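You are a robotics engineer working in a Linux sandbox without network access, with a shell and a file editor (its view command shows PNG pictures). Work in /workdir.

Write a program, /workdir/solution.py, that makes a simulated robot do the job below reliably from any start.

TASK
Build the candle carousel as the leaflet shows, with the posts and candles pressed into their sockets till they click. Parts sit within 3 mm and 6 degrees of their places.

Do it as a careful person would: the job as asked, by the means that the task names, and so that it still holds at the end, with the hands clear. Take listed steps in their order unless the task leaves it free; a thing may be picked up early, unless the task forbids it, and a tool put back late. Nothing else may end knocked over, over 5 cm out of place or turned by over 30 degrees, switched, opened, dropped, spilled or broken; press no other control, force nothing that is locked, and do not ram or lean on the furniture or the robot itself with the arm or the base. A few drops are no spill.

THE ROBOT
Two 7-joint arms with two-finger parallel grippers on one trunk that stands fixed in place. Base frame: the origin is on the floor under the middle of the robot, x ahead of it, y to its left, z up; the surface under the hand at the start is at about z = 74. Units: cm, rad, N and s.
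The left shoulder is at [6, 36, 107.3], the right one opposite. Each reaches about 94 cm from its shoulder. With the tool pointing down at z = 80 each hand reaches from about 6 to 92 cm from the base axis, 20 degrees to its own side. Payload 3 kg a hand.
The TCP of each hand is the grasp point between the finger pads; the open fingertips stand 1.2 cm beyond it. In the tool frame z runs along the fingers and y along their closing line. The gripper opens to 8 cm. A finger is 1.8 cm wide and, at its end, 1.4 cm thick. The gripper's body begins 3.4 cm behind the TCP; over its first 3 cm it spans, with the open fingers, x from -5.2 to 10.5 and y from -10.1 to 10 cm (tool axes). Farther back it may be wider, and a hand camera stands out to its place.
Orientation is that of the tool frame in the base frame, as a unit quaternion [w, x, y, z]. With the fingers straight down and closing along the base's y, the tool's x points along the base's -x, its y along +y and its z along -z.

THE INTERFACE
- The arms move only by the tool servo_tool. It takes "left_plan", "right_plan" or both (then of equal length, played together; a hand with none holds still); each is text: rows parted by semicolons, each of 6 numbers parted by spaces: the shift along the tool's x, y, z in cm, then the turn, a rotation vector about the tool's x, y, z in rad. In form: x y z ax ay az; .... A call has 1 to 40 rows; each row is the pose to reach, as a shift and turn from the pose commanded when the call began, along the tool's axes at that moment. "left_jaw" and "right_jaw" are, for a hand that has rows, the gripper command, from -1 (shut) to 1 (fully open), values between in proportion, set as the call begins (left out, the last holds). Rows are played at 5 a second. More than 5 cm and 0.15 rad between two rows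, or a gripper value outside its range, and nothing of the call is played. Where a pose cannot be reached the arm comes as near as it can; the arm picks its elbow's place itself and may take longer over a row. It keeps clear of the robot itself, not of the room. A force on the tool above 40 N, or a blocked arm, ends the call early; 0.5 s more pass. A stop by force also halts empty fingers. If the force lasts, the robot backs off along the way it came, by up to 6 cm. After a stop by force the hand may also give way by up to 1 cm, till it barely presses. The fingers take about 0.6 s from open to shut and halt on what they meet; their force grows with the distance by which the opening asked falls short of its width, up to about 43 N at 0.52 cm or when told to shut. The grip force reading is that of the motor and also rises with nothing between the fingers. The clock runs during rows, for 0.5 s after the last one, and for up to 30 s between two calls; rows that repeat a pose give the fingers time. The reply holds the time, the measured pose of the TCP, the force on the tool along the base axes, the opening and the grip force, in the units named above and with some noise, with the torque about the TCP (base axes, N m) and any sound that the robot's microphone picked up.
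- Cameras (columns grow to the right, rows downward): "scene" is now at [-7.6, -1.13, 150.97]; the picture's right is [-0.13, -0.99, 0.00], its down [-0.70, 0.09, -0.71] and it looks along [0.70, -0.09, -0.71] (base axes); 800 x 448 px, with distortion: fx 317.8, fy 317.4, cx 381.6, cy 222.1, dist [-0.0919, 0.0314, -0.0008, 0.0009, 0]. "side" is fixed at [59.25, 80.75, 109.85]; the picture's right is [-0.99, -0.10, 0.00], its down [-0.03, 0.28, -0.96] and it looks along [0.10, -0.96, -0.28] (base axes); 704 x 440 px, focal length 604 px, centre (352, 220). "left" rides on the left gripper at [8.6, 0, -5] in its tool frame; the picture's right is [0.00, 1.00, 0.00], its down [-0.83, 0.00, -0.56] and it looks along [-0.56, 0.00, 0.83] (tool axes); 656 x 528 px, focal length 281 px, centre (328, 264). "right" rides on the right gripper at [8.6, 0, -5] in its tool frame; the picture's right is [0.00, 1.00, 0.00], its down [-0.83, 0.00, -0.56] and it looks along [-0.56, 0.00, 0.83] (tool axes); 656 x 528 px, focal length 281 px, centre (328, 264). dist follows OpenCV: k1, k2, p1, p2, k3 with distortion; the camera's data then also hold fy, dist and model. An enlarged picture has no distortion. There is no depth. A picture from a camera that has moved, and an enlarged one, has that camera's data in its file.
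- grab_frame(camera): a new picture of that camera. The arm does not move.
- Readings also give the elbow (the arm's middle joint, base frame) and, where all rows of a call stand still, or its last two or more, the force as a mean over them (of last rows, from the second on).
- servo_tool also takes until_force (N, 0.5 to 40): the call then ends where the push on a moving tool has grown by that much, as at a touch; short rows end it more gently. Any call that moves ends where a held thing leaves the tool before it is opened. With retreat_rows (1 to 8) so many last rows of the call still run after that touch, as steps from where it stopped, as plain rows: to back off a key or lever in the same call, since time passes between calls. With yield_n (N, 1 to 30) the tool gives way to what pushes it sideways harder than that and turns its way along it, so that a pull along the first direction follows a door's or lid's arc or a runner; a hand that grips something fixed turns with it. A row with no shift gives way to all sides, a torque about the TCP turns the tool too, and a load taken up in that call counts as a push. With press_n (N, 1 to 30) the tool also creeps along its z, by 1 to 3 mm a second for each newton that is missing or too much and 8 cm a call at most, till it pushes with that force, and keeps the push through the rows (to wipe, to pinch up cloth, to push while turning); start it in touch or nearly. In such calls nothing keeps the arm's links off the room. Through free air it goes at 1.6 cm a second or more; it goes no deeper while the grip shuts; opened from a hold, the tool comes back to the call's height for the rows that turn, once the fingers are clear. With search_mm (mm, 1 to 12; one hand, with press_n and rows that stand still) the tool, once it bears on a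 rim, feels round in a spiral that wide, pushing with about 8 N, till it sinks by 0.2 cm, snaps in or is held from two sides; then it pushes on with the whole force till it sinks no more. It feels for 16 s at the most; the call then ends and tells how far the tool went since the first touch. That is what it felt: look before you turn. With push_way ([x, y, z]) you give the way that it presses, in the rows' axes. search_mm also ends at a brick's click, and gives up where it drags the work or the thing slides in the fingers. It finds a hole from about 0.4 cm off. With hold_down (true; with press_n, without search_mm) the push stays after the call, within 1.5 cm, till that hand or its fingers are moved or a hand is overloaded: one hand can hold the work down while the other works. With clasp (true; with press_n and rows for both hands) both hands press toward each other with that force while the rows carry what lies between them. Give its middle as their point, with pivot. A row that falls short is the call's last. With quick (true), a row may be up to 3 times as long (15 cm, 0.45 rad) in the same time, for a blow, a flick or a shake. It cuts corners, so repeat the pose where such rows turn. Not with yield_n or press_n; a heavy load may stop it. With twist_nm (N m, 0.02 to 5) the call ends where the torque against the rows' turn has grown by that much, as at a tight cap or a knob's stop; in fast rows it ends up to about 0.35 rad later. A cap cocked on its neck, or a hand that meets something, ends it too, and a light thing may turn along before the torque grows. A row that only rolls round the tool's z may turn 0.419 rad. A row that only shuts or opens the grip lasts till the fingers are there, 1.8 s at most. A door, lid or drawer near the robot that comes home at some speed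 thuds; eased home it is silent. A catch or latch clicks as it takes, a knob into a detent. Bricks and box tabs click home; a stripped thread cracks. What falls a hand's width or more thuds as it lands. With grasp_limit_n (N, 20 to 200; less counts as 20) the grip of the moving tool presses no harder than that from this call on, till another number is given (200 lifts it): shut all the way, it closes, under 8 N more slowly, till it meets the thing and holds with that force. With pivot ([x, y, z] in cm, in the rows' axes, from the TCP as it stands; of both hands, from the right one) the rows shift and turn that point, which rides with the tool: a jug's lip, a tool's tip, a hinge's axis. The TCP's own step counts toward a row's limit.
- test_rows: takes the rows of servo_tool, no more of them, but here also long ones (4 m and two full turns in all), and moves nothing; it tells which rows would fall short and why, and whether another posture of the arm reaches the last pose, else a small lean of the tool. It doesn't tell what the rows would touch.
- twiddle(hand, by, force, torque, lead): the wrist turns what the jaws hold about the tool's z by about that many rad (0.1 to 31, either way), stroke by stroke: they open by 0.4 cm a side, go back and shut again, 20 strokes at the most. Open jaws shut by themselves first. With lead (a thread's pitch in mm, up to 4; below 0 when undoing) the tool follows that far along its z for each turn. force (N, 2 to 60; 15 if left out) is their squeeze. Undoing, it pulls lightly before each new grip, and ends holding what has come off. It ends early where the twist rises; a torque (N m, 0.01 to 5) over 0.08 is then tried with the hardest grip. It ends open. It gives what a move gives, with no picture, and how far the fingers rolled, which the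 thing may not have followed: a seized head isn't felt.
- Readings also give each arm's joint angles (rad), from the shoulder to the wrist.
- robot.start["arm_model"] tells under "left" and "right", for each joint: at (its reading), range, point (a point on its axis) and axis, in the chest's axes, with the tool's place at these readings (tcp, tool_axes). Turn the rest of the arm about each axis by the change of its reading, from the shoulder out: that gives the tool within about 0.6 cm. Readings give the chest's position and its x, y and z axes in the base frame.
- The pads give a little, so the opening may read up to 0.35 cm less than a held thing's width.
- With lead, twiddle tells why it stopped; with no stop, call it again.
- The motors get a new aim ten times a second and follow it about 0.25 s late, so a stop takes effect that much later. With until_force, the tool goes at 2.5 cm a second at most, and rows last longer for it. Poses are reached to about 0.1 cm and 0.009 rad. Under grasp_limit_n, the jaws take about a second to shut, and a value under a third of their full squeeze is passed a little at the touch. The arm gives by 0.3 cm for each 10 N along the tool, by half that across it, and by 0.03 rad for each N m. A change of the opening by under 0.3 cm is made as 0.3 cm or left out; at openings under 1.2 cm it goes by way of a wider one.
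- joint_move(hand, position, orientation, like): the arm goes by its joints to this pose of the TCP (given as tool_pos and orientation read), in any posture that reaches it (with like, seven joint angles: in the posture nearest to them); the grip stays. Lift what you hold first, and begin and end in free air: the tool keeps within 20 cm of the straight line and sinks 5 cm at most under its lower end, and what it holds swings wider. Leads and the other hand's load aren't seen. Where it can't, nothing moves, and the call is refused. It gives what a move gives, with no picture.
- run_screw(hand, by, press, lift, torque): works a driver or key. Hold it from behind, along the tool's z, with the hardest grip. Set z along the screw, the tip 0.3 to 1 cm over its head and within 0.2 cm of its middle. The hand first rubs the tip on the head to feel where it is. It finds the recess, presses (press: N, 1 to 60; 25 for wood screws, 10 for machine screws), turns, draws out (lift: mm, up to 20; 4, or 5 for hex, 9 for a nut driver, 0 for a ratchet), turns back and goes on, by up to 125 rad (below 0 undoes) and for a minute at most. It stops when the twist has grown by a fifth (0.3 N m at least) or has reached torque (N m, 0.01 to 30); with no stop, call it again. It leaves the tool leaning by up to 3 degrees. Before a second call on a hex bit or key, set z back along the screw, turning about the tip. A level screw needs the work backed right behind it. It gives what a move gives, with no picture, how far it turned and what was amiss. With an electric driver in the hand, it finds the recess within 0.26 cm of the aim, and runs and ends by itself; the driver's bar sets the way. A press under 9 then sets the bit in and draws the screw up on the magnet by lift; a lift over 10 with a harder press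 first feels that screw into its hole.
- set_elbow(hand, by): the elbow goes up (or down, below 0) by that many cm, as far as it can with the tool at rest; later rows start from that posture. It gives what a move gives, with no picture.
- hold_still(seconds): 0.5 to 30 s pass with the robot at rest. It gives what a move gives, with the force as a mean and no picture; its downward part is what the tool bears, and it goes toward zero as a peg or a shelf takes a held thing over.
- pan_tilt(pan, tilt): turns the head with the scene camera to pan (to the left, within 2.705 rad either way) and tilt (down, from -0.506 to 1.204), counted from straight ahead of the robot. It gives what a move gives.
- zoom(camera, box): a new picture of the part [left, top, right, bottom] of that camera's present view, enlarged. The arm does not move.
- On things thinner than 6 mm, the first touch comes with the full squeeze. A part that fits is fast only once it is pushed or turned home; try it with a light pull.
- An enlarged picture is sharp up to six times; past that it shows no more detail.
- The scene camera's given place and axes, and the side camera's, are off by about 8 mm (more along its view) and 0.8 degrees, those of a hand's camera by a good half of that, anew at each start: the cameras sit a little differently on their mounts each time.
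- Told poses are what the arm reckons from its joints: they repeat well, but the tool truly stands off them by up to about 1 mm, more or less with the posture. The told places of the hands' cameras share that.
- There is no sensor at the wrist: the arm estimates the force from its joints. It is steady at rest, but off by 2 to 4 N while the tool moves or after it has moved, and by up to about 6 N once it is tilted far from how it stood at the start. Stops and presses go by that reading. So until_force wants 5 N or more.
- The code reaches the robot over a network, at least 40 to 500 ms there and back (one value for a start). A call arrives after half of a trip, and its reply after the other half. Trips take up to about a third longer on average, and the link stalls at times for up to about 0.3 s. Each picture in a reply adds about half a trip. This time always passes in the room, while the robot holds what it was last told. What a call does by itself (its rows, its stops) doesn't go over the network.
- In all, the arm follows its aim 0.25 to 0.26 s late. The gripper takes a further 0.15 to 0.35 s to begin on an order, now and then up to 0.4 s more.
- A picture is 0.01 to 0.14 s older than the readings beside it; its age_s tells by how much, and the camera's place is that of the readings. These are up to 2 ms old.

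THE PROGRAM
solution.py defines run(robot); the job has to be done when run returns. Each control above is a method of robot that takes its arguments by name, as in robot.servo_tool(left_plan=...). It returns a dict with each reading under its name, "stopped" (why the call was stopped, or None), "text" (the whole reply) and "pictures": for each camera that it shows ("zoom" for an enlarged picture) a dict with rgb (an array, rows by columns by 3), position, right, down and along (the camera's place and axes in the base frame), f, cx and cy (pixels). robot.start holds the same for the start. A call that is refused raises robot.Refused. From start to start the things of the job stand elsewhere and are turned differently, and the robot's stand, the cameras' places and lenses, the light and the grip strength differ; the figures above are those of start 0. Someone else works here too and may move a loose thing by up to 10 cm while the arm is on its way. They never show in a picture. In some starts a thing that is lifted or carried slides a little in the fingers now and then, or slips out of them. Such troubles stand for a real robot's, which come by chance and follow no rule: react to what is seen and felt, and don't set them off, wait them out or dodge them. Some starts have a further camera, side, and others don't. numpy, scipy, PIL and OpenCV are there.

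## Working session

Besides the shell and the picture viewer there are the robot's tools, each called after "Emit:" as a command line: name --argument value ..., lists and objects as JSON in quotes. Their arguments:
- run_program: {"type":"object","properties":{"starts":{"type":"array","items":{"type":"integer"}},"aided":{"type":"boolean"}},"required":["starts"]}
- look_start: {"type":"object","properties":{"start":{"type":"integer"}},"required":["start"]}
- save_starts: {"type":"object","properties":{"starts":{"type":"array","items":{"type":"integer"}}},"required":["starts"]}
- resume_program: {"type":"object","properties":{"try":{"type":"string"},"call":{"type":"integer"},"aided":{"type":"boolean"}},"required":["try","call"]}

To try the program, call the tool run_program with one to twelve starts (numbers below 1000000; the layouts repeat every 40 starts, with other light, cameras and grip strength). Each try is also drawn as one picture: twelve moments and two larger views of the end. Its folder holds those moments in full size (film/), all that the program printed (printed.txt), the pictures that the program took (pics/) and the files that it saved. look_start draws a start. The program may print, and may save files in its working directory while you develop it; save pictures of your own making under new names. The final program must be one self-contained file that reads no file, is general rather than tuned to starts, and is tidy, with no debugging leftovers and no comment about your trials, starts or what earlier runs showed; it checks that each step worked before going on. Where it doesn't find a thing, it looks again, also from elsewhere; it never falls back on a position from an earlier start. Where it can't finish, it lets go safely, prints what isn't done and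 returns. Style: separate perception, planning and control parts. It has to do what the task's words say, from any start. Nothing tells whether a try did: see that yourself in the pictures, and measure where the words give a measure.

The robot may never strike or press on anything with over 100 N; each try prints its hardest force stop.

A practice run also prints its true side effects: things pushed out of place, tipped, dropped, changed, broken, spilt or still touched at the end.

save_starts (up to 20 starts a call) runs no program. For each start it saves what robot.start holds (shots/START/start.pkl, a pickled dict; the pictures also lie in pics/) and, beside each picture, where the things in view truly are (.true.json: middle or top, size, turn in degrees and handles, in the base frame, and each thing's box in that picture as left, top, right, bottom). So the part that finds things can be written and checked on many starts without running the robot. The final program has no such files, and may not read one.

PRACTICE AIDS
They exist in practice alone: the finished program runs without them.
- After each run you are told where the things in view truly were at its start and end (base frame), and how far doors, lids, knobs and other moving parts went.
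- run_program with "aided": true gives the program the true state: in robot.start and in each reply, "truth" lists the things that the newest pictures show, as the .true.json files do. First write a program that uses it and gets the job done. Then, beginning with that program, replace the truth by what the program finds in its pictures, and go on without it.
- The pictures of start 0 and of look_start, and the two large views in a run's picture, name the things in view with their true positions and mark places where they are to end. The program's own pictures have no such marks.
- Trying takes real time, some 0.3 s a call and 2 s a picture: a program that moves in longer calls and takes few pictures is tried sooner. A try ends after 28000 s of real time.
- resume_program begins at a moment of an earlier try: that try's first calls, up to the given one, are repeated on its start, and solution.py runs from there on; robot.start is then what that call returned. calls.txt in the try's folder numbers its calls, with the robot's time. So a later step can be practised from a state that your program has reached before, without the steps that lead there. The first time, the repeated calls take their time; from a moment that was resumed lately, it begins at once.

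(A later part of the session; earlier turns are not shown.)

Emit:
run_program --starts '[51,52,53,54,55,6]'

```text
start 51: the program ran to its end; ended at 975 s after 537 calls; force stops 0; side effects: none; picture: runs/025_start51/film.png
truly, at the start (base frame, cm): carousel base middle [76.6, -7.7, 75.8], turned -79.0 degrees; carousel turntable middle [65.9, 13.4, 75.5], turned -87.0 degrees; wooden fir tree middle [79.0, 26.0, 77.1], turned 83.0 degrees; wooden fir tree middle [76.0, 11.6, 77.1], turned 90.0 degrees; carousel crossbar middle [57.0, -9.9, 74.6], turned -89.0 degrees; fan spindle middle [89.1, 12.4, 84.3], turned -90.0 degrees; fan vane middle [64.0, -38.1, 77.7], turned -90.0 degrees; fan vane middle [68.4, -28.8, 77.7], turned 90.0 degrees; fan vane middle [72.8, -38.1, 77.7], turned -90.0 degrees; fan vane middle [77.2, -28.8, 77.7], turned 90.0 degrees; fan vane middle [81.6, -38.1, 77.7], turned -90.0 degrees; fan vane middle [86.0, -28.8, 77.7], turned 90.0 degrees; carousel post middle [89.0, 24.7, 82.4], turned 90.0 degrees; carousel post middle [89.0, 19.3, 82.4], turned 90.0 degrees; small taper candle middle [70.2, 32.0, 78.3], turned 90.0 degrees; small taper candle middle [75.7, 32.0, 78.3], turned 90.0 degrees
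truly, at the end (base frame, cm): carousel base middle [65.5, -4.6, 75.8], turned -30.0 degrees; carousel turntable middle [65.4, -4.7, 78.0], turned -27.0 degrees; wooden fir tree middle [67.1, -1.4, 80.3], turned 1.0 degrees; wooden fir tree middle [63.7, -7.9, 80.3], turned 32.0 degrees; carousel crossbar middle [65.6, -4.6, 90.1], turned 150.0 degrees; fan spindle middle [65.6, -4.6, 87.4], turned -89.0 degrees; fan vane middle [65.8, -11.4, 95.0], turned -89.0 degrees; fan vane middle [59.8, -8.0, 95.1], turned -149.0 degrees; fan vane middle [59.8, -1.2, 95.0], turned 151.0 degrees; fan vane middle [71.7, -7.9, 94.8], turned -29.0 degrees; fan vane middle [65.6, 2.3, 94.9], turned 91.0 degrees; fan vane middle [71.6, -1.1, 94.8], turned 31.0 degrees; carousel post middle [72.1, -8.4, 83.6], turned 91.0 degrees; carousel post middle [58.9, -0.9, 83.6], turned 120.0 degrees; small taper candle middle [64.7, 4.2, 79.5], turned 32.0 degrees; small taper candle middle [57.5, -8.5, 79.5], turned 105.0 degrees
the tree is not where it was
The carousel is built.

start 52: the program ran to its end; ended at 883 s after 526 calls; force stops 0; side effects: none; picture: runs/025_start52/film.png
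truly, at the start (base frame, cm): carousel base middle [79.5, -5.5, 75.8], turned -94.0 degrees; carousel turntable middle [63.5, 20.2, 75.5], turned -81.0 degrees; wooden fir tree middle [74.3, 21.2, 77.1], turned 67.0 degrees; wooden fir tree middle [76.3, 15.2, 77.1], turned 123.0 degrees; carousel crossbar middle [58.4, -4.3, 74.6], turned -102.0 degrees; fan spindle middle [89.1, 12.4, 84.3], turned -90.0 degrees; fan vane middle [64.0, -38.1, 77.7], turned -90.0 degrees; fan vane middle [68.4, -28.8, 77.7], turned 90.0 degrees; fan vane middle [72.8, -38.1, 77.7], turned -90.0 degrees; fan vane middle [77.2, -28.8, 77.7], turned 90.0 degrees; fan vane middle [81.6, -38.1, 77.7], turned -90.0 degrees; fan vane middle [86.0, -28.8, 77.7], turned 90.0 degrees; carousel post middle [89.0, 24.7, 82.4], turned 90.0 degrees; carousel post middle [89.0, 19.3, 82.4], turned 90.0 degrees; small taper candle middle [70.2, 32.0, 78.3], turned 90.0 degrees; small taper candle middle [75.7, 32.0, 78.3], turned 90.0 degrees
truly, at the end (base frame, cm): carousel base middle [65.9, -1.3, 75.8], turned -43.0 degrees; carousel turntable middle [65.9, -1.4, 78.0], turned -44.0 degrees; wooden fir tree middle [63.4, -4.0, 80.3], turned -21.0 degrees; wooden fir tree middle [68.5, 1.3, 80.3], turned 49.0 degrees; carousel crossbar middle [65.9, -1.3, 90.1], turned -43.0 degrees; fan spindle middle [65.9, -1.2, 87.4], turned -100.0 degrees; fan vane middle [64.6, -7.8, 95.2], turned -103.0 degrees; fan vane middle [59.5, -3.4, 95.0], turned -160.0 degrees; fan vane middle [71.2, -5.5, 95.0], turned -40.0 degrees; fan vane middle [60.7, 3.3, 94.9], turned 140.0 degrees; fan vane middle [67.2, 5.6, 94.8], turned 80.0 degrees; fan vane middle [72.4, 1.2, 94.9], turned 20.0 degrees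; carousel post middle [71.5, -6.5, 83.6], turned 77.0 degrees; carousel post middle [60.3, 3.8, 83.6], turned 92.0 degrees; small taper candle middle [57.3, -3.3, 79.5], turned 122.0 degrees; small taper candle middle [67.2, 7.4, 79.5], turned -12.0 degrees
The carousel is built.

start 53: the program ran to its end; ended at 980 s after 529 calls; force stops 1, the hardest at 40 N; side effects: none; picture: runs/025_start53/film.png
truly, at the start (base frame, cm): carousel base middle [78.2, -7.9, 75.8], turned -83.0 degrees; carousel turntable middle [64.2, 17.4, 75.5], turned -71.0 degrees; wooden fir tree middle [74.5, 24.5, 77.1], turned 87.0 degrees; wooden fir tree middle [75.4, 11.9, 77.1], turned 121.0 degrees; carousel crossbar middle [61.8, -5.4, 74.6], turned -97.0 degrees; fan spindle middle [89.1, 12.4, 84.3], turned -90.0 degrees; fan vane middle [64.0, -38.1, 77.7], turned -90.0 degrees; fan vane middle [68.4, -28.8, 77.7], turned 90.0 degrees; fan vane middle [72.8, -38.1, 77.7], turned -90.0 degrees; fan vane middle [77.2, -28.8, 77.7], turned 90.0 degrees; fan vane middle [81.6, -38.1, 77.7], turned -90.0 degrees; fan vane middle [86.0, -28.8, 77.7], turned 90.0 degrees; carousel post middle [89.0, 24.7, 82.4], turned 90.0 degrees; carousel post middle [89.0, 19.3, 82.4], turned 90.0 degrees; small taper candle middle [70.2, 32.0, 78.3], turned 90.0 degrees; small taper candle middle [75.7, 32.0, 78.3], turned 90.0 degrees
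truly, at the end (base frame, cm): carousel base middle [65.8, -1.3, 75.8], turned -43.0 degrees; carousel turntable middle [65.8, -1.3, 78.0], turned -42.0 degrees; wooden fir tree middle [63.3, -4.0, 80.3], turned -101.0 degrees; wooden fir tree middle [68.2, 1.4, 80.3], turned 49.0 degrees; carousel crossbar middle [65.8, -1.2, 90.1], turned 137.0 degrees; fan spindle middle [65.8, -1.2, 87.4], turned -104.0 degrees; fan vane middle [64.1, -7.7, 95.0], turned -104.0 degrees; fan vane middle [59.2, -2.9, 95.0], turned -164.0 degrees; fan vane middle [70.7, -5.8, 95.0], turned -44.0 degrees; fan vane middle [60.9, 3.7, 94.9], turned 136.0 degrees; fan vane middle [67.4, 5.5, 94.9], turned 76.0 degrees; fan vane middle [72.3, 0.8, 94.9], turned 16.0 degrees; carousel post middle [60.2, 3.9, 83.6], turned 92.0 degrees; carousel post middle [71.3, -6.4, 83.6], turned 77.0 degrees; small taper candle middle [67.1, 7.5, 79.5], turned 32.0 degrees; small taper candle middle [57.1, -3.2, 79.5], turned 92.0 degrees
The carousel is built.

start 54: the program ran to its end; ended at 789 s after 516 calls; force stops 0; side effects: none; picture: runs/025_start54/film.png
truly, at the start (base frame, cm): carousel base middle [80.3, -6.2, 75.8], turned -108.0 degrees; carousel turntable middle [64.1, 21.6, 75.5], turned -82.0 degrees; wooden fir tree middle [70.6, 11.7, 77.1], turned 122.0 degrees; wooden fir tree middle [77.9, 16.0, 77.1], turned 78.0 degrees; carousel crossbar middle [60.7, 0.2, 74.6], turned -105.0 degrees; fan spindle middle [89.1, 12.4, 84.3], turned -90.0 degrees; fan vane middle [64.0, -38.1, 77.7], turned -90.0 degrees; fan vane middle [68.4, -28.8, 77.7], turned 90.0 degrees; fan vane middle [72.8, -38.1, 77.7], turned -90.0 degrees; fan vane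 middle [77.2, -28.8, 77.7], turned 90.0 degrees; fan vane middle [81.6, -38.1, 77.7], turned -90.0 degrees; fan vane middle [86.0, -28.8, 77.7], turned 90.0 degrees; carousel post middle [89.0, 24.7, 82.4], turned 90.0 degrees; carousel post middle [89.0, 19.3, 82.4], turned 90.0 degrees; small taper candle middle [70.2, 32.0, 78.3], turned 90.0 degrees; small taper candle middle [75.7, 32.0, 78.3], turned 90.0 degrees
truly, at the end (base frame, cm): carousel base middle [66.1, -1.3, 75.8], turned -44.0 degrees; carousel turntable middle [66.1, -1.3, 78.0], turned -42.0 degrees; wooden fir tree middle [63.6, -4.0, 80.3], turned 95.0 degrees; wooden fir tree middle [68.6, 1.4, 80.3], turned 10.0 degrees; carousel crossbar middle [66.1, -1.3, 90.1], turned -44.0 degrees; fan spindle middle [66.1, -1.3, 87.4], turned -106.0 degrees; fan vane middle [64.4, -7.8, 95.0], turned -106.0 degrees; fan vane middle [59.6, -2.9, 95.0], turned -166.0 degrees; fan vane middle [71.0, -6.1, 94.9], turned -46.0 degrees; fan vane middle [61.5, 3.7, 95.0], turned 134.0 degrees; fan vane middle [72.9, 0.4, 94.9], turned 14.0 degrees; fan vane middle [68.1, 5.3, 94.9], turned 74.0 degrees; carousel post middle [60.6, 3.9, 83.6], turned 92.0 degrees; carousel post middle [71.6, -6.5, 83.6], turned 77.0 degrees; small taper candle middle [67.5, 7.4, 79.5], turned 32.0 degrees; small taper candle middle [57.4, -3.1, 79.5], turned 92.0 degrees
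The carousel is built.

start 55: the program ran to its end; ended at 923 s after 563 calls; force stops 0; side effects: none; picture: runs/025_start55/film.png
truly, at the start (base frame, cm): carousel base middle [78.2, -9.7, 75.8], turned -85.0 degrees; carousel turntable middle [63.9, 13.9, 75.5], turned -68.0 degrees; wooden fir tree middle [82.9, 21.7, 77.1], turned 100.0 degrees; wooden fir tree middle [79.7, 10.7, 77.1], turned 62.0 degrees; carousel crossbar middle [61.4, -5.9, 74.6], turned -94.0 degrees; fan spindle middle [89.1, 12.4, 84.3], turned -90.0 degrees; fan vane middle [64.0, -38.1, 77.7], turned -90.0 degrees; fan vane middle [68.4, -28.8, 77.7], turned 90.0 degrees; fan vane middle [72.8, -38.1, 77.7], turned -90.0 degrees; fan vane middle [77.2, -28.8, 77.7], turned 90.0 degrees; fan vane middle [81.6, -38.1, 77.7], turned -90.0 degrees; fan vane middle [86.0, -28.8, 77.7], turned 90.0 degrees; carousel post middle [89.0, 24.7, 82.4], turned 90.0 degrees; carousel post middle [89.0, 19.3, 82.4], turned 90.0 degrees; small taper candle middle [70.2, 32.0, 78.3], turned 90.0 degrees; small taper candle middle [75.7, 32.0, 78.3], turned 90.0 degrees
truly, at the end (base frame, cm): carousel base middle [65.8, -4.3, 75.8], turned -43.0 degrees; carousel turntable middle [65.8, -4.3, 78.0], turned -43.0 degrees; wooden fir tree middle [68.3, -1.6, 80.3], turned -3.0 degrees; wooden fir tree middle [63.3, -7.0, 80.3], turned -69.0 degrees; carousel crossbar middle [65.8, -4.2, 90.1], turned -43.0 degrees; fan spindle middle [65.8, -4.2, 87.4], turned -103.0 degrees; fan vane middle [64.3, -10.7, 95.0], turned -103.0 degrees; fan vane middle [59.3, -6.1, 95.0], turned -163.0 degrees; fan vane middle [60.8, 0.5, 94.9], turned 137.0 degrees; fan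 vane middle [70.8, -8.8, 95.0], turned -43.0 degrees; fan vane middle [67.4, 2.6, 94.8], turned 77.0 degrees; fan vane middle [72.4, -2.1, 94.9], turned 17.0 degrees; carousel post middle [71.4, -9.5, 83.6], turned 77.0 degrees; carousel post middle [60.3, 0.9, 83.6], turned 106.0 degrees; small taper candle middle [67.2, 4.5, 79.5], turned 32.0 degrees; small taper candle middle [57.2, -6.2, 79.5], turned 91.0 degrees
the turntable could not be taken
The carousel is built.

start 6: the program ran to its end; ended at 864 s after 518 calls; force stops 1, the hardest at 40 N; side effects: none; picture: runs/025_start6/film.png
truly, at the start (base frame, cm): carousel base middle [76.5, -7.9, 75.8], turned -81.0 degrees; carousel turntable middle [66.0, 17.2, 75.5], turned -52.0 degrees; wooden fir tree middle [80.8, 20.5, 77.1], turned 78.0 degrees; wooden fir tree middle [79.3, 11.7, 77.1], turned 128.0 degrees; carousel crossbar middle [59.1, -6.4, 74.6], turned -99.0 degrees; fan spindle middle [89.1, 12.4, 84.3], turned -90.0 degrees; fan vane middle [64.0, -38.1, 77.7], turned -90.0 degrees; fan vane middle [68.4, -28.8, 77.7], turned 90.0 degrees; fan vane middle [72.8, -38.1, 77.7], turned -90.0 degrees; fan vane middle [77.2, -28.8, 77.7], turned 90.0 degrees; fan vane middle [81.6, -38.1, 77.7], turned -90.0 degrees; fan vane middle [86.0, -28.8, 77.7], turned 90.0 degrees; carousel post middle [89.0, 24.7, 82.4], turned 90.0 degrees; carousel post middle [89.0, 19.3, 82.4], turned 90.0 degrees; small taper candle middle [70.2, 32.0, 78.3], turned 90.0 degrees; small taper candle middle [75.7, 32.0, 78.3], turned 90.0 degrees
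truly, at the end (base frame, cm): carousel base middle [65.7, -1.0, 75.8], turned -42.0 degrees; carousel turntable middle [65.6, -1.0, 78.0], turned -42.0 degrees; wooden fir tree middle [68.1, 1.7, 80.3], turned -11.0 degrees; wooden fir tree middle [63.2, -3.7, 80.3], turned 7.0 degrees; carousel crossbar middle [65.8, -1.0, 90.1], turned -42.0 degrees; fan spindle middle [65.8, -1.0, 87.4], turned -104.0 degrees; fan vane middle [64.3, -7.6, 95.0], turned -104.0 degrees; fan vane middle [59.4, -2.8, 95.1], turned -164.0 degrees; fan vane middle [61.0, 3.7, 95.0], turned 136.0 degrees; fan vane middle [70.8, -5.7, 94.8], turned -44.0 degrees; fan vane middle [67.5, 5.7, 94.9], turned 76.0 degrees; fan vane middle [72.5, 0.9, 94.8], turned 16.0 degrees; carousel post middle [60.0, 4.1, 83.6], turned 93.0 degrees; carousel post middle [71.4, -6.0, 83.6], turned 78.0 degrees; small taper candle middle [66.8, 7.8, 79.5], turned 34.0 degrees; small taper candle middle [57.1, -3.1, 79.5], turned 93.0 degrees
The carousel is built.
```

```bash
cd /workdir/dev/src && cat a_geom.py b_solids.py c_parts.py
```

```text
"""Builds the candle carousel as its leaflet shows.

The file has five parts: geometry, the shapes of the things, perception, planning and control,
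followed by the job itself. Lengths are in cm, angles in rad, poses are 4 x 4 matrices.
"""
import contextlib
import copy
import functools
import itertools
import math

import cv2
import numpy as np
from numpy.linalg import inv
from scipy.spatial import ConvexHull, cKDTree
from scipy.spatial.distance import cdist
from scipy.spatial.transform import Rotation

# ======================================================================================
# Geometry
# ======================================================================================

DEG = math.pi / 180
EX, EY, EZ = np.eye(3)


def unit(v):
    v = np.asarray(v, float)
    return v / np.maximum(np.linalg.norm(v, axis=-1, keepdims=True), 1e-12)


def wrap(angle, period=2 * math.pi):
    return (angle + period / 2) % period - period / 2


def rot(vector):
    """Rotation matrix of a rotation vector."""
    return cv2.Rodrigues(np.asarray(vector, float))[0]


def rotvec(matrix):
    return Rotation.from_matrix(matrix[:3, :3]).as_rotvec()


def swing(a, b):
    """The smallest rotation vector that turns direction a into direction b."""
    axis = np.cross(a, b)
    return unit(axis) * math.atan2(np.linalg.norm(axis), np.dot(a, b))


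def pose(position=(0, 0, 0), rotation=None):
    result = np.eye(4)
    result[:3, 3] = position
    if rotation is not None:
        result[:3, :3] = rotation
    return result


def flat(x, y, z, yaw=0.0):
    """An upright pose."""
    return pose((x, y, z), rot(EZ * yaw))


def apply(frame, points):
    return np.asarray(points, float) @ frame[:3, :3].T + frame[:3, 3]


def shifted(frame, shift):
    return pose(frame[:3, 3] + shift, frame[:3, :3])


def turned(frame, vector, about):
    """The frame after a turn by a rotation vector about a point."""
    matrix = rot(vector)
    return pose(about + matrix @ (frame[:3, 3] - about), matrix @ frame[:3, :3])


def yaw_of(frame):
    return math.atan2(frame[1, 0] - frame[0, 1], frame[0, 0] + frame[1, 1])


def lean_of(frame):
    """Angle between the frame's z and the vertical."""
    return math.acos(np.clip(frame[2, 2], -1, 1))


def tilt_of(tool):
    """Angle between the fingers and straight down."""
    return math.pi - lean_of(tool)


def drawn_back(tool, distance):
    return tool @ pose(-distance * EZ)


def tool_axes(heading, tilt=0.0):
    """Fingers down, tipped by tilt toward heading; the hand's camera looks toward heading."""
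    return rot(EZ * heading) @ rot(-EY * tilt) @ np.diag([-1.0, 1.0, -1.0])


# ======================================================================================
# Shapes
# ======================================================================================

class Edges:
    """Sample points on edges, with their tangents and the normals of the two faces that meet."""

    def __init__(self, point, tangent, normal_a, normal_b, colour):
        count = len(point)
        self.point = np.reshape(point, (-1, 3))
        self.tangent, self.normal_a, self.normal_b = (
            np.broadcast_to(v, (count, 3)) for v in (tangent, normal_a, normal_b))
        self.colour = np.broadcast_to(colour, count)

    def fields(self):
        return self.point, self.tangent, self.normal_a, self.normal_b, self.colour

    def take(self, which):
        return Edges(*(field[which] for field in self.fields()))

    def moved(self, frame):
        turn = frame[:3, :3].T
        return Edges(apply(frame, self.point), self.tangent @ turn, self.normal_a @ turn,
                     self.normal_b @ turn, self.colour)

    @staticmethod
    def join(many):
        many = [NO_EDGES, *many]
        return Edges(*(np.concatenate(field) for field in zip(*(e.fields() for e in many))))


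NO_EDGES = Edges(np.zeros((0, 3)), EX, EX, EX, 0)
SAMPLE_STEP = 0.15


def spread(length, step=SAMPLE_STEP, most=40):
    """Evenly spread fractions of a length, clear of its two ends."""
    count = int(np.clip(length / step, 1, most))
    return (np.arange(count) + 0.5) / count


def line_edge(start, end, normal_a, normal_b, colour):
    start, end = np.asarray(start, float), np.asarray(end, float)
    along = spread(np.linalg.norm(end - start))[:, None]
    return Edges(start + along * (end - start), unit(end - start), normal_a, normal_b, colour)


def circle_edge(centre, radius, normal_a, normal_b, colour):
    """A level circle; each normal is given as (radial, vertical)."""
    angle = 2 * math.pi * spread(max(2 * math.pi * radius, 2.4), most=90)
    radial = np.c_[np.cos(angle), np.sin(angle), 0 * angle]
    return Edges(centre + radius * radial, np.cross(EZ, radial),
                 normal_a[0] * radial + normal_a[1] * EZ,
                 normal_b[0] * radial + normal_b[1] * EZ, colour)


class Lathe:
    """A turned solid. Its profile runs in (radius, height) from its foot up and over its top."""
    CELL = 0.02

    def __init__(self, profile, colour, at=(0, 0)):
        self.profile = np.array(profile, float)
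        self.colour = colour
        self.at = np.array([*at, 0.0])
        run = np.diff(self.profile, axis=0)
        self.normals = unit(np.c_[run[:, 1], -run[:, 0]])
        radius, low, high = self.profile[:, 0].max(), *np.sort(self.profile[:, 1])[[0, -1]]
        self.bounds = self.at + [[-radius, -radius, low], [radius, radius, high]]
        cells = np.round((self.profile - [0, low]) / self.CELL).astype(np.int32)
        self.mask = np.zeros(cells.max(0)[::-1] + 2, np.uint8)
        cv2.fillPoly(self.mask, [cells], 1)
        self.corners = Edges.join(
            circle_edge(self.at + z * EZ, r, a, b, colour)
            for (r, z), a, b in zip(self.profile[1:], self.normals, self.normals[1:])
            if a[0] * b[1] - a[1] * b[0] > 0.1 and r > 0.1)

    def contains(self, points):
        local = points - self.at
        column = np.round(np.hypot(local[:, 0], local[:, 1]) / self.CELL).astype(int)
        row = np.round((local[:, 2] - self.bounds[0, 2]) / self.CELL).astype(int)
        return self.mask[np.clip(row, -1, len(self.mask) - 1),
                         np.minimum(column, self.mask.shape[1] - 1)] > 0

    def edges(self, eye):
        """The corners, and the lines where the curved faces turn away from the eye."""
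        found = [self.corners]
        x, y, height = eye - self.at
        for start, end, (out, up) in zip(self.profile, self.profile[1:], self.normals):
            if out < 0.05:
                continue
            cosine = (start[0] - up * (height - start[1]) / out) / max(math.hypot(x, y), 1e-6)
            if abs(cosine) < 1:
                for angle in math.atan2(y, x) + math.acos(cosine) * np.array([-1, 1]):
                    radial = np.array([math.cos(angle), math.sin(angle), 0])
                    normal = out * radial + up * EZ
                    ends = [self.at + r * radial + z * EZ for r, z in (start, end)]
                    found.append(line_edge(*ends, normal, normal, self.colour))
        return Edges.join(found)

    def surface(self, step):
        points = []
        for start, end in zip(self.profile, self.profile[1:]):
            for share in np.r_[0, spread(np.linalg.norm(end - start), step)]:
                r, z = start + share * (end - start)
                angle = 2 * math.pi * spread(2 * math.pi * r, min(step, r + 0.01), most=90)
                points.append(self.at + np.c_[r * np.cos(angle), r * np.sin(angle), z + 0 * angle])
        return np.concatenate(points)


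class Block:
    """A convex solid, given by its corners."""

    def __init__(self, corners, colour):
        corners = np.array(corners, float)
        hull = ConvexHull(corners)
        self.colour = colour
        self.triangles = corners[hull.simplices]
        self.planes = np.unique(hull.equations.round(6), axis=0)
        self.tips = corners
        self.bounds = np.array([corners.min(0), corners.max(0)])
        normals = hull.equations[:, :3]
        self.corners = Edges.join(
            line_edge(*corners[np.delete(hull.simplices[face], side)], normals[face],
                      normals[other], colour)
            for face, others in enumerate(hull.neighbors) for side, other in enumerate(others)
            if face < other and normals[face] @ normals[other] < 0.995)

    @staticmethod
    def box(xs, ys, zs, colour):
        return Block(list(itertools.product(xs, ys, zs)), colour)

    def distance(self, points):
        """A lower bound of each point's distance from the solid, below zero inside it."""
        return (points @ self.planes[:, :3].T + self.planes[:, 3]).max(-1)

    def contains(self, points):
        return self.distance(points) < 0

    def edges(self, eye):
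        return self.corners

    def surface(self, step):
        points = []
        for a, b, c in self.triangles:
            count = math.ceil(max(np.linalg.norm(b - a), np.linalg.norm(c - a)) / step)
            i, j = np.triu_indices(count + 1)
            points.append(a + np.outer(i, b - a) / count + np.outer(count - j, c - a) / count)
        return np.concatenate(points)


class Shape:
    """Solids, the rims of holes in them, and solids that take up room but give no usable edges."""

    def __init__(self, solids, rims=(), plain=(), step=0.4):
        self.drawn = list(solids)
        self.solids = [*solids, *plain]
        self.rims = Edges.join(rims)
        surfaces = [solid.surface(step) for solid in self.solids]
        points = np.concatenate(surfaces)
        colours = np.repeat([solid.colour for solid in self.solids], [len(s) for s in surfaces])
        kept = np.unique(np.floor(points / step), axis=0, return_index=True)[1]
        self.cloud, self.colours = points[kept], colours[kept]
        self.colour = np.bincount(self.colours).argmax()
        self.centre = self.cloud[self.colours == self.colour].mean(0)
        low = np.min([s.bounds[0] for s in self.solids], axis=0)
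        high = np.max([s.bounds[1] for s in self.solids], axis=0)
        self.bounds = np.array([low, high])
        self.middle = (low + high) / 2
        self.radius = np.linalg.norm(high - low) / 2

    def edges(self, eye):
        return Edges.join([self.rims, *(solid.edges(eye) for solid in self.drawn)])

    def hides(self, points, eye):
        """Which of the points lie behind the shape as seen from the eye."""
        hidden = np.zeros(len(points), bool)
        length = np.linalg.norm(eye - points, axis=1)
        way = (eye - points) / length[:, None]
        way[np.abs(way) < 1e-9] = 1e-9
        for solid in self.solids:
            low, high = (solid.bounds[:, None] - points) / way
            enter = np.maximum(np.minimum(low, high).max(1), 0.12)
            leave = np.minimum(np.maximum(low, high).min(1), length)
            rays = np.flatnonzero((enter < leave) & ~hidden)
            if len(rays):
                along = enter[rays, None] + np.outer(leave[rays] - enter[rays], spread(2.4))
                probes = points[rays, None] + along[..., None] * way[rays, None]
                hidden[rays] = solid.contains(probes.reshape(-1, 3)).reshape(len(rays), -1).any(1)
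        return hidden


class Thing:
    """A shape at a pose in the base frame."""

    def __init__(self, shape, at):
        self.shape, self.at = shape, at

    def point(self, *local):
        return apply(self.at, local)

    @property
    def middle(self):
        return apply(self.at, self.shape.middle)

    @property
    def cloud(self):
        return apply(self.at, self.shape.cloud)

    def hides(self, points, eye):
        way = unit(points - eye)
        offset = self.middle - eye
        hidden = np.linalg.norm(np.cross(way, offset), axis=1) < self.shape.radius
        if hidden.any():
            back = inv(self.at)
            hidden[hidden] = self.shape.hides(apply(back, points[hidden]), apply(back, eye))
        return hidden


# ======================================================================================
# The kit and the hand
# ======================================================================================

WOOD, WALNUT, BRASS, TIMBER, RED, GREEN, GREY = range(7)    # TIMBER is wood of any shade
TABLE = 74.0
WORK_AREA = (54, 94), (-58, 58)    # what the arms can reach of the table, in x and y
SIGNS = (-1, 1)
SIXTHS = np.arange(6) * 60 * DEG


def cup(outer, lip, bore, low, high, colour, at):
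    """A socket with a chamfered mouth."""
    return Lathe([(bore, low), (outer, low), (outer, high), (lip, high),
                  (bore, high - lip + bore), (bore, low)], colour, at)


def square_rim(frame, half, colour):
    sides = [frame @ flat(0, 0, 0, quarter * 90 * DEG) for quarter in range(4)]
    return Edges.join(line_edge((half, -half, 0), (half, half, 0), EZ, -EX, colour).moved(side)
                      for side in sides)


POST_PLACES = [(7.6 * x, 0) for x in SIGNS]
CANDLE_PLACES = [(5.0 * x, 7.3 * y) for x in SIGNS for y in SIGNS]
TREE_PLACES = [(0, 3.7 * y) for y in SIGNS]
VANE_PLACES = [flat(0, 0, 17.0, angle) @ flat(2.2, 0, 0) for angle in SIXTHS]
SHOULDER = 13.5         # of a post, above its foot
SOCKET_FLOOR = 1.98     # above the base's foot
PIN_COLLAR = 2.45
SPINDLE_FOOT = 1.3      # above the turntable's foot
BLADE_TWIST = rot(0.56 * EX)
BLADE = [(3.0, 0.8), (8.35, 2.11), (8.85, 2.04), (9.17, 1.75), (9.68, 0.12)]

BASE_SHAPE = Shape(
    [Lathe([(0, 0), (10.68, 0), (10.78, 0.1), (10.78, 1.85), (10.63, 1.98), (0, 1.98)], WALNUT),
     Lathe([(0, 1.98), (1.4, 1.98), (1.4, 2.45), (0.29, 2.45), (0.29, 3.3), (0.15, 3.55),
            (0, 3.55)], BRASS),
     *(cup(1.21, 0.85, 0.71, 1.98, 3.35, WOOD, at) for at in POST_PLACES),
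     *(cup(0.95, 0.75, 0.63, 1.98, 3.35, BRASS, at) for at in CANDLE_PLACES)], step=0.5)
TURNTABLE_SHAPE = Shape(
    [Lathe([(0, 0), (5.4, 0), (5.4, 0.7), (0, 0.7)], WOOD),
     Lathe([(0.27, 0.7), (1.1, 0.7), (1.1, 3.0), (0.79, 3.0), (0.27, 2.4), (0.27, 0.7)], WOOD),
     *(cup(1.35, 1.12, 1.05, 0.7, 1.15, RED, at) for at in TREE_PLACES)])
TREE_SHAPE = Shape(
    [Lathe([(0, 0), (0.97, 0), (0.97, 1.7), (0, 1.7)], WALNUT),
     Lathe([(0, 1.7), (1.58, 1.7), (1.58, 2.34), (0.88, 3.12), (1.235, 3.12), (1.235, 3.72),
            (0.65, 4.42), (0.885, 4.42), (0.885, 5.0), (0.2, 6.15), (0, 6.15)], GREEN)], step=0.3)
POST_SHAPE = Shape(
    [Lathe([(0, 0), (0.59, 0), (0.69, 0.08), (0.69, SHOULDER), (0.39, SHOULDER), (0.39, 14.85),
            (0.18, 15.2), (0, 15.2)], WOOD)], step=0.3)
CANDLE_SHAPE = Shape(
    [Lathe([(0, 0), (0.5, 0), (0.59, 0.05), (0.59, 6.15), (0.16, 7.0), (0, 7.0)], RED)],
    plain=[Lathe([(0, 7.0), (0.06, 7.0), (0.06, 7.7), (0, 7.7)], GREY)], step=0.3)
CROSSBAR_SHAPE = Shape(
    [Block.box((-9.2, 9.2), (-1.1, 1.1), (0, 1.2), RED)],
    [circle_edge(np.array([x, 0, z]), radius, (0, up), (-1, 0), RED)
     for x, radius in ((-7.6, 0.45), (0, 0.28), (7.6, 0.45)) for z, up in ((0, -1), (1.2, 1))])
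SPINDLE_SHAPE = Shape(
    [Lathe([(0, 0), (0.06, 0), (0.225, 0.35), (0.225, 15.2), (0, 15.2)], BRASS),
     Lathe([(0, 15.2), (3.09, 15.2), (3.09, 17.0), (0, 17.0)], WOOD),
     Lathe([(0, 17.0), (0.68, 17.0), (0.68, 18.55), (0.3, 19.1), (0, 19.1)], RED)],
    [square_rim(place, 0.315, WOOD) for place in VANE_PLACES], step=0.3)
VANE_SHAPE = Shape(
    [Block([(x * half, y * half, z) for half, z in ((0.297, 0), (0.297, -1.04), (0.2, -1.19))
            for x in SIGNS for y in SIGNS], WOOD),
     Block.box((-0.48, 3.6), (-0.49, 0.49), (0, 1.1), WOOD),
     Block([BLADE_TWIST @ (x, y * half, 0.1 * z) + 0.55 * EZ
            for x, half in BLADE for y in SIGNS for z in SIGNS], WOOD)], step=0.3)


class Grip:
    """A point of a part that the fingers can take, and how far the tool may be tipped for it, in
    degrees and the best first. The shut fingers read up to the width, and up to give less. They
    come down along the z of the given axes and close along their y."""

    def __init__(self, point, width, pitches=(0,), give=0.4, axes=np.eye(3)):
        self.point, self.width, self.give, self.axes = np.array(point, float), width, give, axes
        self.pitches = np.array(pitches) * DEG
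        self.opening = width + 1.5
        self.empty = min(0.2 * width, width - give)    # a reading below this means a lost part

    def askew(self, angle):
        """The same grip, opened wide enough for a part that lies at this angle to the fingers."""
        grip = copy.copy(self)
        grip.opening = (self.width + 1.8 * abs(math.sin(angle))) / math.cos(angle) + 1.5
        return grip


class Kind:
    """What is known of all parts of one kind. A part's z is up when it sits in its place.

    folds: how often it looks the same in a full turn about its z; 0 for a round part
    grips: those by which it can be put in its place
    spares: those for when it has fallen over; the first leaves the other hand the most room
    relays: those by which the other hand can hold it while the first takes a better grip
    falls: the directions in the part that can point down when it has fallen over
    stands: whether it can stand upright on the table
    twin: a turn about its middle after which it looks nearly the same
    entry: how far above its place it first meets what takes it
    window: the radius round its foot that has to be seen to line it up
    flats: whether the fingers must close along the part's y
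    clicks: whether it has to be pressed home
    droop: how far it tips about its y in the play of its socket, in degrees"""

    def __init__(self, name, shape, folds, grips, spares=(), falls=(), twin=None, entry=0.0,
                 window=3.0, flats=False, clicks=False, stands=True, droop=0.0, relays=()):
        self.name, self.shape, self.folds = name, shape, folds
        self.grips, self.spares, self.relays, self.twin = grips, spares, relays, twin
        self.entry, self.window, self.flats, self.clicks = entry, window, flats, clicks
        self.droop = pose(rotation=rot(droop * DEG * EY))
        self.proud = 0.45 if clicks else 0.25    # how high it may stand under a light push
        self.period = 2 * math.pi / folds if folds else 0.0
        self.long_axis = EX if flats else EZ
        self.rests = [(self.resting(down), 2 * math.pi) for down in falls]
        if stands:
            self.rests.append((flat(0, 0, TABLE), self.period))

    def resting(self, down):
        """A pose of the part on the table with this direction down."""
        turn = pose(rotation=rot(swing(unit(down), -EZ)))
        return shifted(turn, (TABLE - apply(turn, self.shape.cloud)[:, 2].min()) * EZ)

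    def double(self, at):
        """The pose that is most easily mistaken for this one."""
        return at @ turned(np.eye(4), self.twin, self.shape.centre)

    def things(self, at):
        return [Thing(self.shape, at)]


def spare_grips(points, width, give=0.4):
    return [Grip(point, width, (0, 15, -15, 30, -30, 45, -45), give) for point in points]


END_OVER_END = math.pi * EY

BASE = Kind("base", BASE_SHAPE, 2, [Grip((7.6, 0, 3.5), 2.4)])
TURNTABLE = Kind("turntable", TURNTABLE_SHAPE, 2, [Grip((0, 0, 2.6), 2.2, (0, 12))],
                 entry=1.15, window=9.5)
TREE = Kind("tree", TREE_SHAPE, 0,
            [Grip((0, 0, 4.1), 2.47, (0, 10, 20, 30)), Grip((0, 0, 5.5), 1.77, (0, 10, 20))],
            spare_grips([0.55 * EZ], 1.94) + spare_grips([2.0 * EZ], 3.16), [(1, 0, 0.26)],
            entry=0.45, window=4.0)
POST = Kind("post", POST_SHAPE, 0, [Grip((0, 0, 12.4), 1.38, (25, 32, 15, 0))],
            spare_grips(np.outer((5.5, 2, 8.5, 12), EZ), 1.38), [EX], END_OVER_END,
            entry=1.35, clicks=True)
CANDLE = Kind("candle", CANDLE_SHAPE, 0, [Grip((0, 0, 4.9), 1.18, (12, 20, 0))],
              spare_grips(np.outer((1.4, 0.5, 3, 5.3), EZ), 1.18), [EX], END_OVER_END,
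              entry=1.35, clicks=True)
CROSSBAR = Kind("crossbar", CROSSBAR_SHAPE, 2, [Grip((0, 0, 1.45), 2.2, (0, 10))],
                spare_grips([(x, 0, 0.6) for x in (4.5, -4.5, 0)], 2.3, 1.5), [EY],
                math.pi / 2 * EX, entry=1.7, window=9.0, flats=True)
SPINDLE = Kind("spindle", SPINDLE_SHAPE, 6, [Grip((0, 0, 18.55), 1.36, (28, 33, 15, 0))],
               spare_grips(np.outer((12, 9, 6, 3), EZ), 0.45, 0.35), [EX, (1, 0, -0.195)],
               entry=13.1, stands=False)
VANE = Kind("vane", VANE_SHAPE, 1, [Grip((1.7, 0, 1.58), 0.98, (0, 10, -10, 30, -30))],
            spare_grips([(1.6, 0, 0.55)], 1.5, 0.9),
            [(0, -0.31, 0.95), (0.15, 0.57, -0.81), (-0.11, 0.97, -0.21)], math.pi * EX,
            entry=1.2, window=3.8, flats=True, stands=False, droop=3.5,
            relays=[Grip((8.0, 0, 0.55), 0.2, axes=BLADE_TWIST @ np.c_[EY, EZ, EX])])


class Rack:
    """A wooden block that holds parts ready; slots are pairs of a kind and a pose."""

    def __init__(self, name, size, slots):
        length, width, height = size
        self.name, self.slots = name, slots
        self.turns = (0, math.pi) if len({kind for kind, _ in slots}) > 1 else (0,)
        self.shape = Shape([Block.box((-length / 2, length / 2), (-width / 2, width / 2),
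                                      (0, height), TIMBER)], step=0.6)

    def things(self, at):
        return [Thing(self.shape, at), *(Thing(kind.shape, at @ slot) for kind, slot in self.slots)]


RACKS = [
    Rack("post rack", (17.0, 4.0, 4.9),
         [(POST, flat(6.2, 0, 0.8)), (POST, flat(0.8, 0, 0.8)), (SPINDLE, flat(-6.1, 0, 0.75))]),
    Rack("vane rack", (26.0, 2.2, 3.55),
         [(VANE, flat(4.4 * i - 11, 0, 3.58, (90 if i % 2 else -90) * DEG) @ VANE.droop)
          for i in range(6)]),
    Rack("candle rack", (21.0, 3.6, 2.9),
         [(CANDLE, flat(x, 0, 0.8)) for x in (-8.25, -2.75, 2.75, 8.25)]),
]

OPEN = 8.0


@functools.lru_cache(maxsize=None)
def hand_shape(gap, camera=True):
    """The room that a hand takes at this opening, in its tool frame."""
    def taper(*sections):
        corners = [(x * half, y, z) for half, ys, z in sections for x in SIGNS for y in ys]
        return Block(corners, GREY)

    solids = [taper((1.4, (-10.1, 10.1), -3.4), (2.1, (-10.1, 10.1), -5),
                    (2.9, (-10.1, 10.1), -9.8)),
              Block.box((-5.2, -2), (-1.4, 1.4), (-9, -4.1), GREY),
              Block.box((-4.8, 4.8), (-4.8, 4.8), (-26, -9.8), GREY)]
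    if camera:
        solids.append(Block.box((2, 10.5), (-2.3, 2.3), (-9, -3.8), GREY))
    for side in SIGNS:
        def across(inner, outer):
            return side * (gap / 2 + inner), side * (gap / 2 + outer)

        solids += [taper((0.6, across(0, 1.4), 1.25), (0.9, across(0, 1.4), 0.95),
                         (0.9, across(0, 1.4), -0.5)),
                   taper((0.9, across(0.7, 1.5), -0.5), (1.05, across(1.2, 2.7), -2.3),
                         (1.05, across(1.2, 2.7), -3.4))]
    return Shape([], plain=solids, step=0.6)
```

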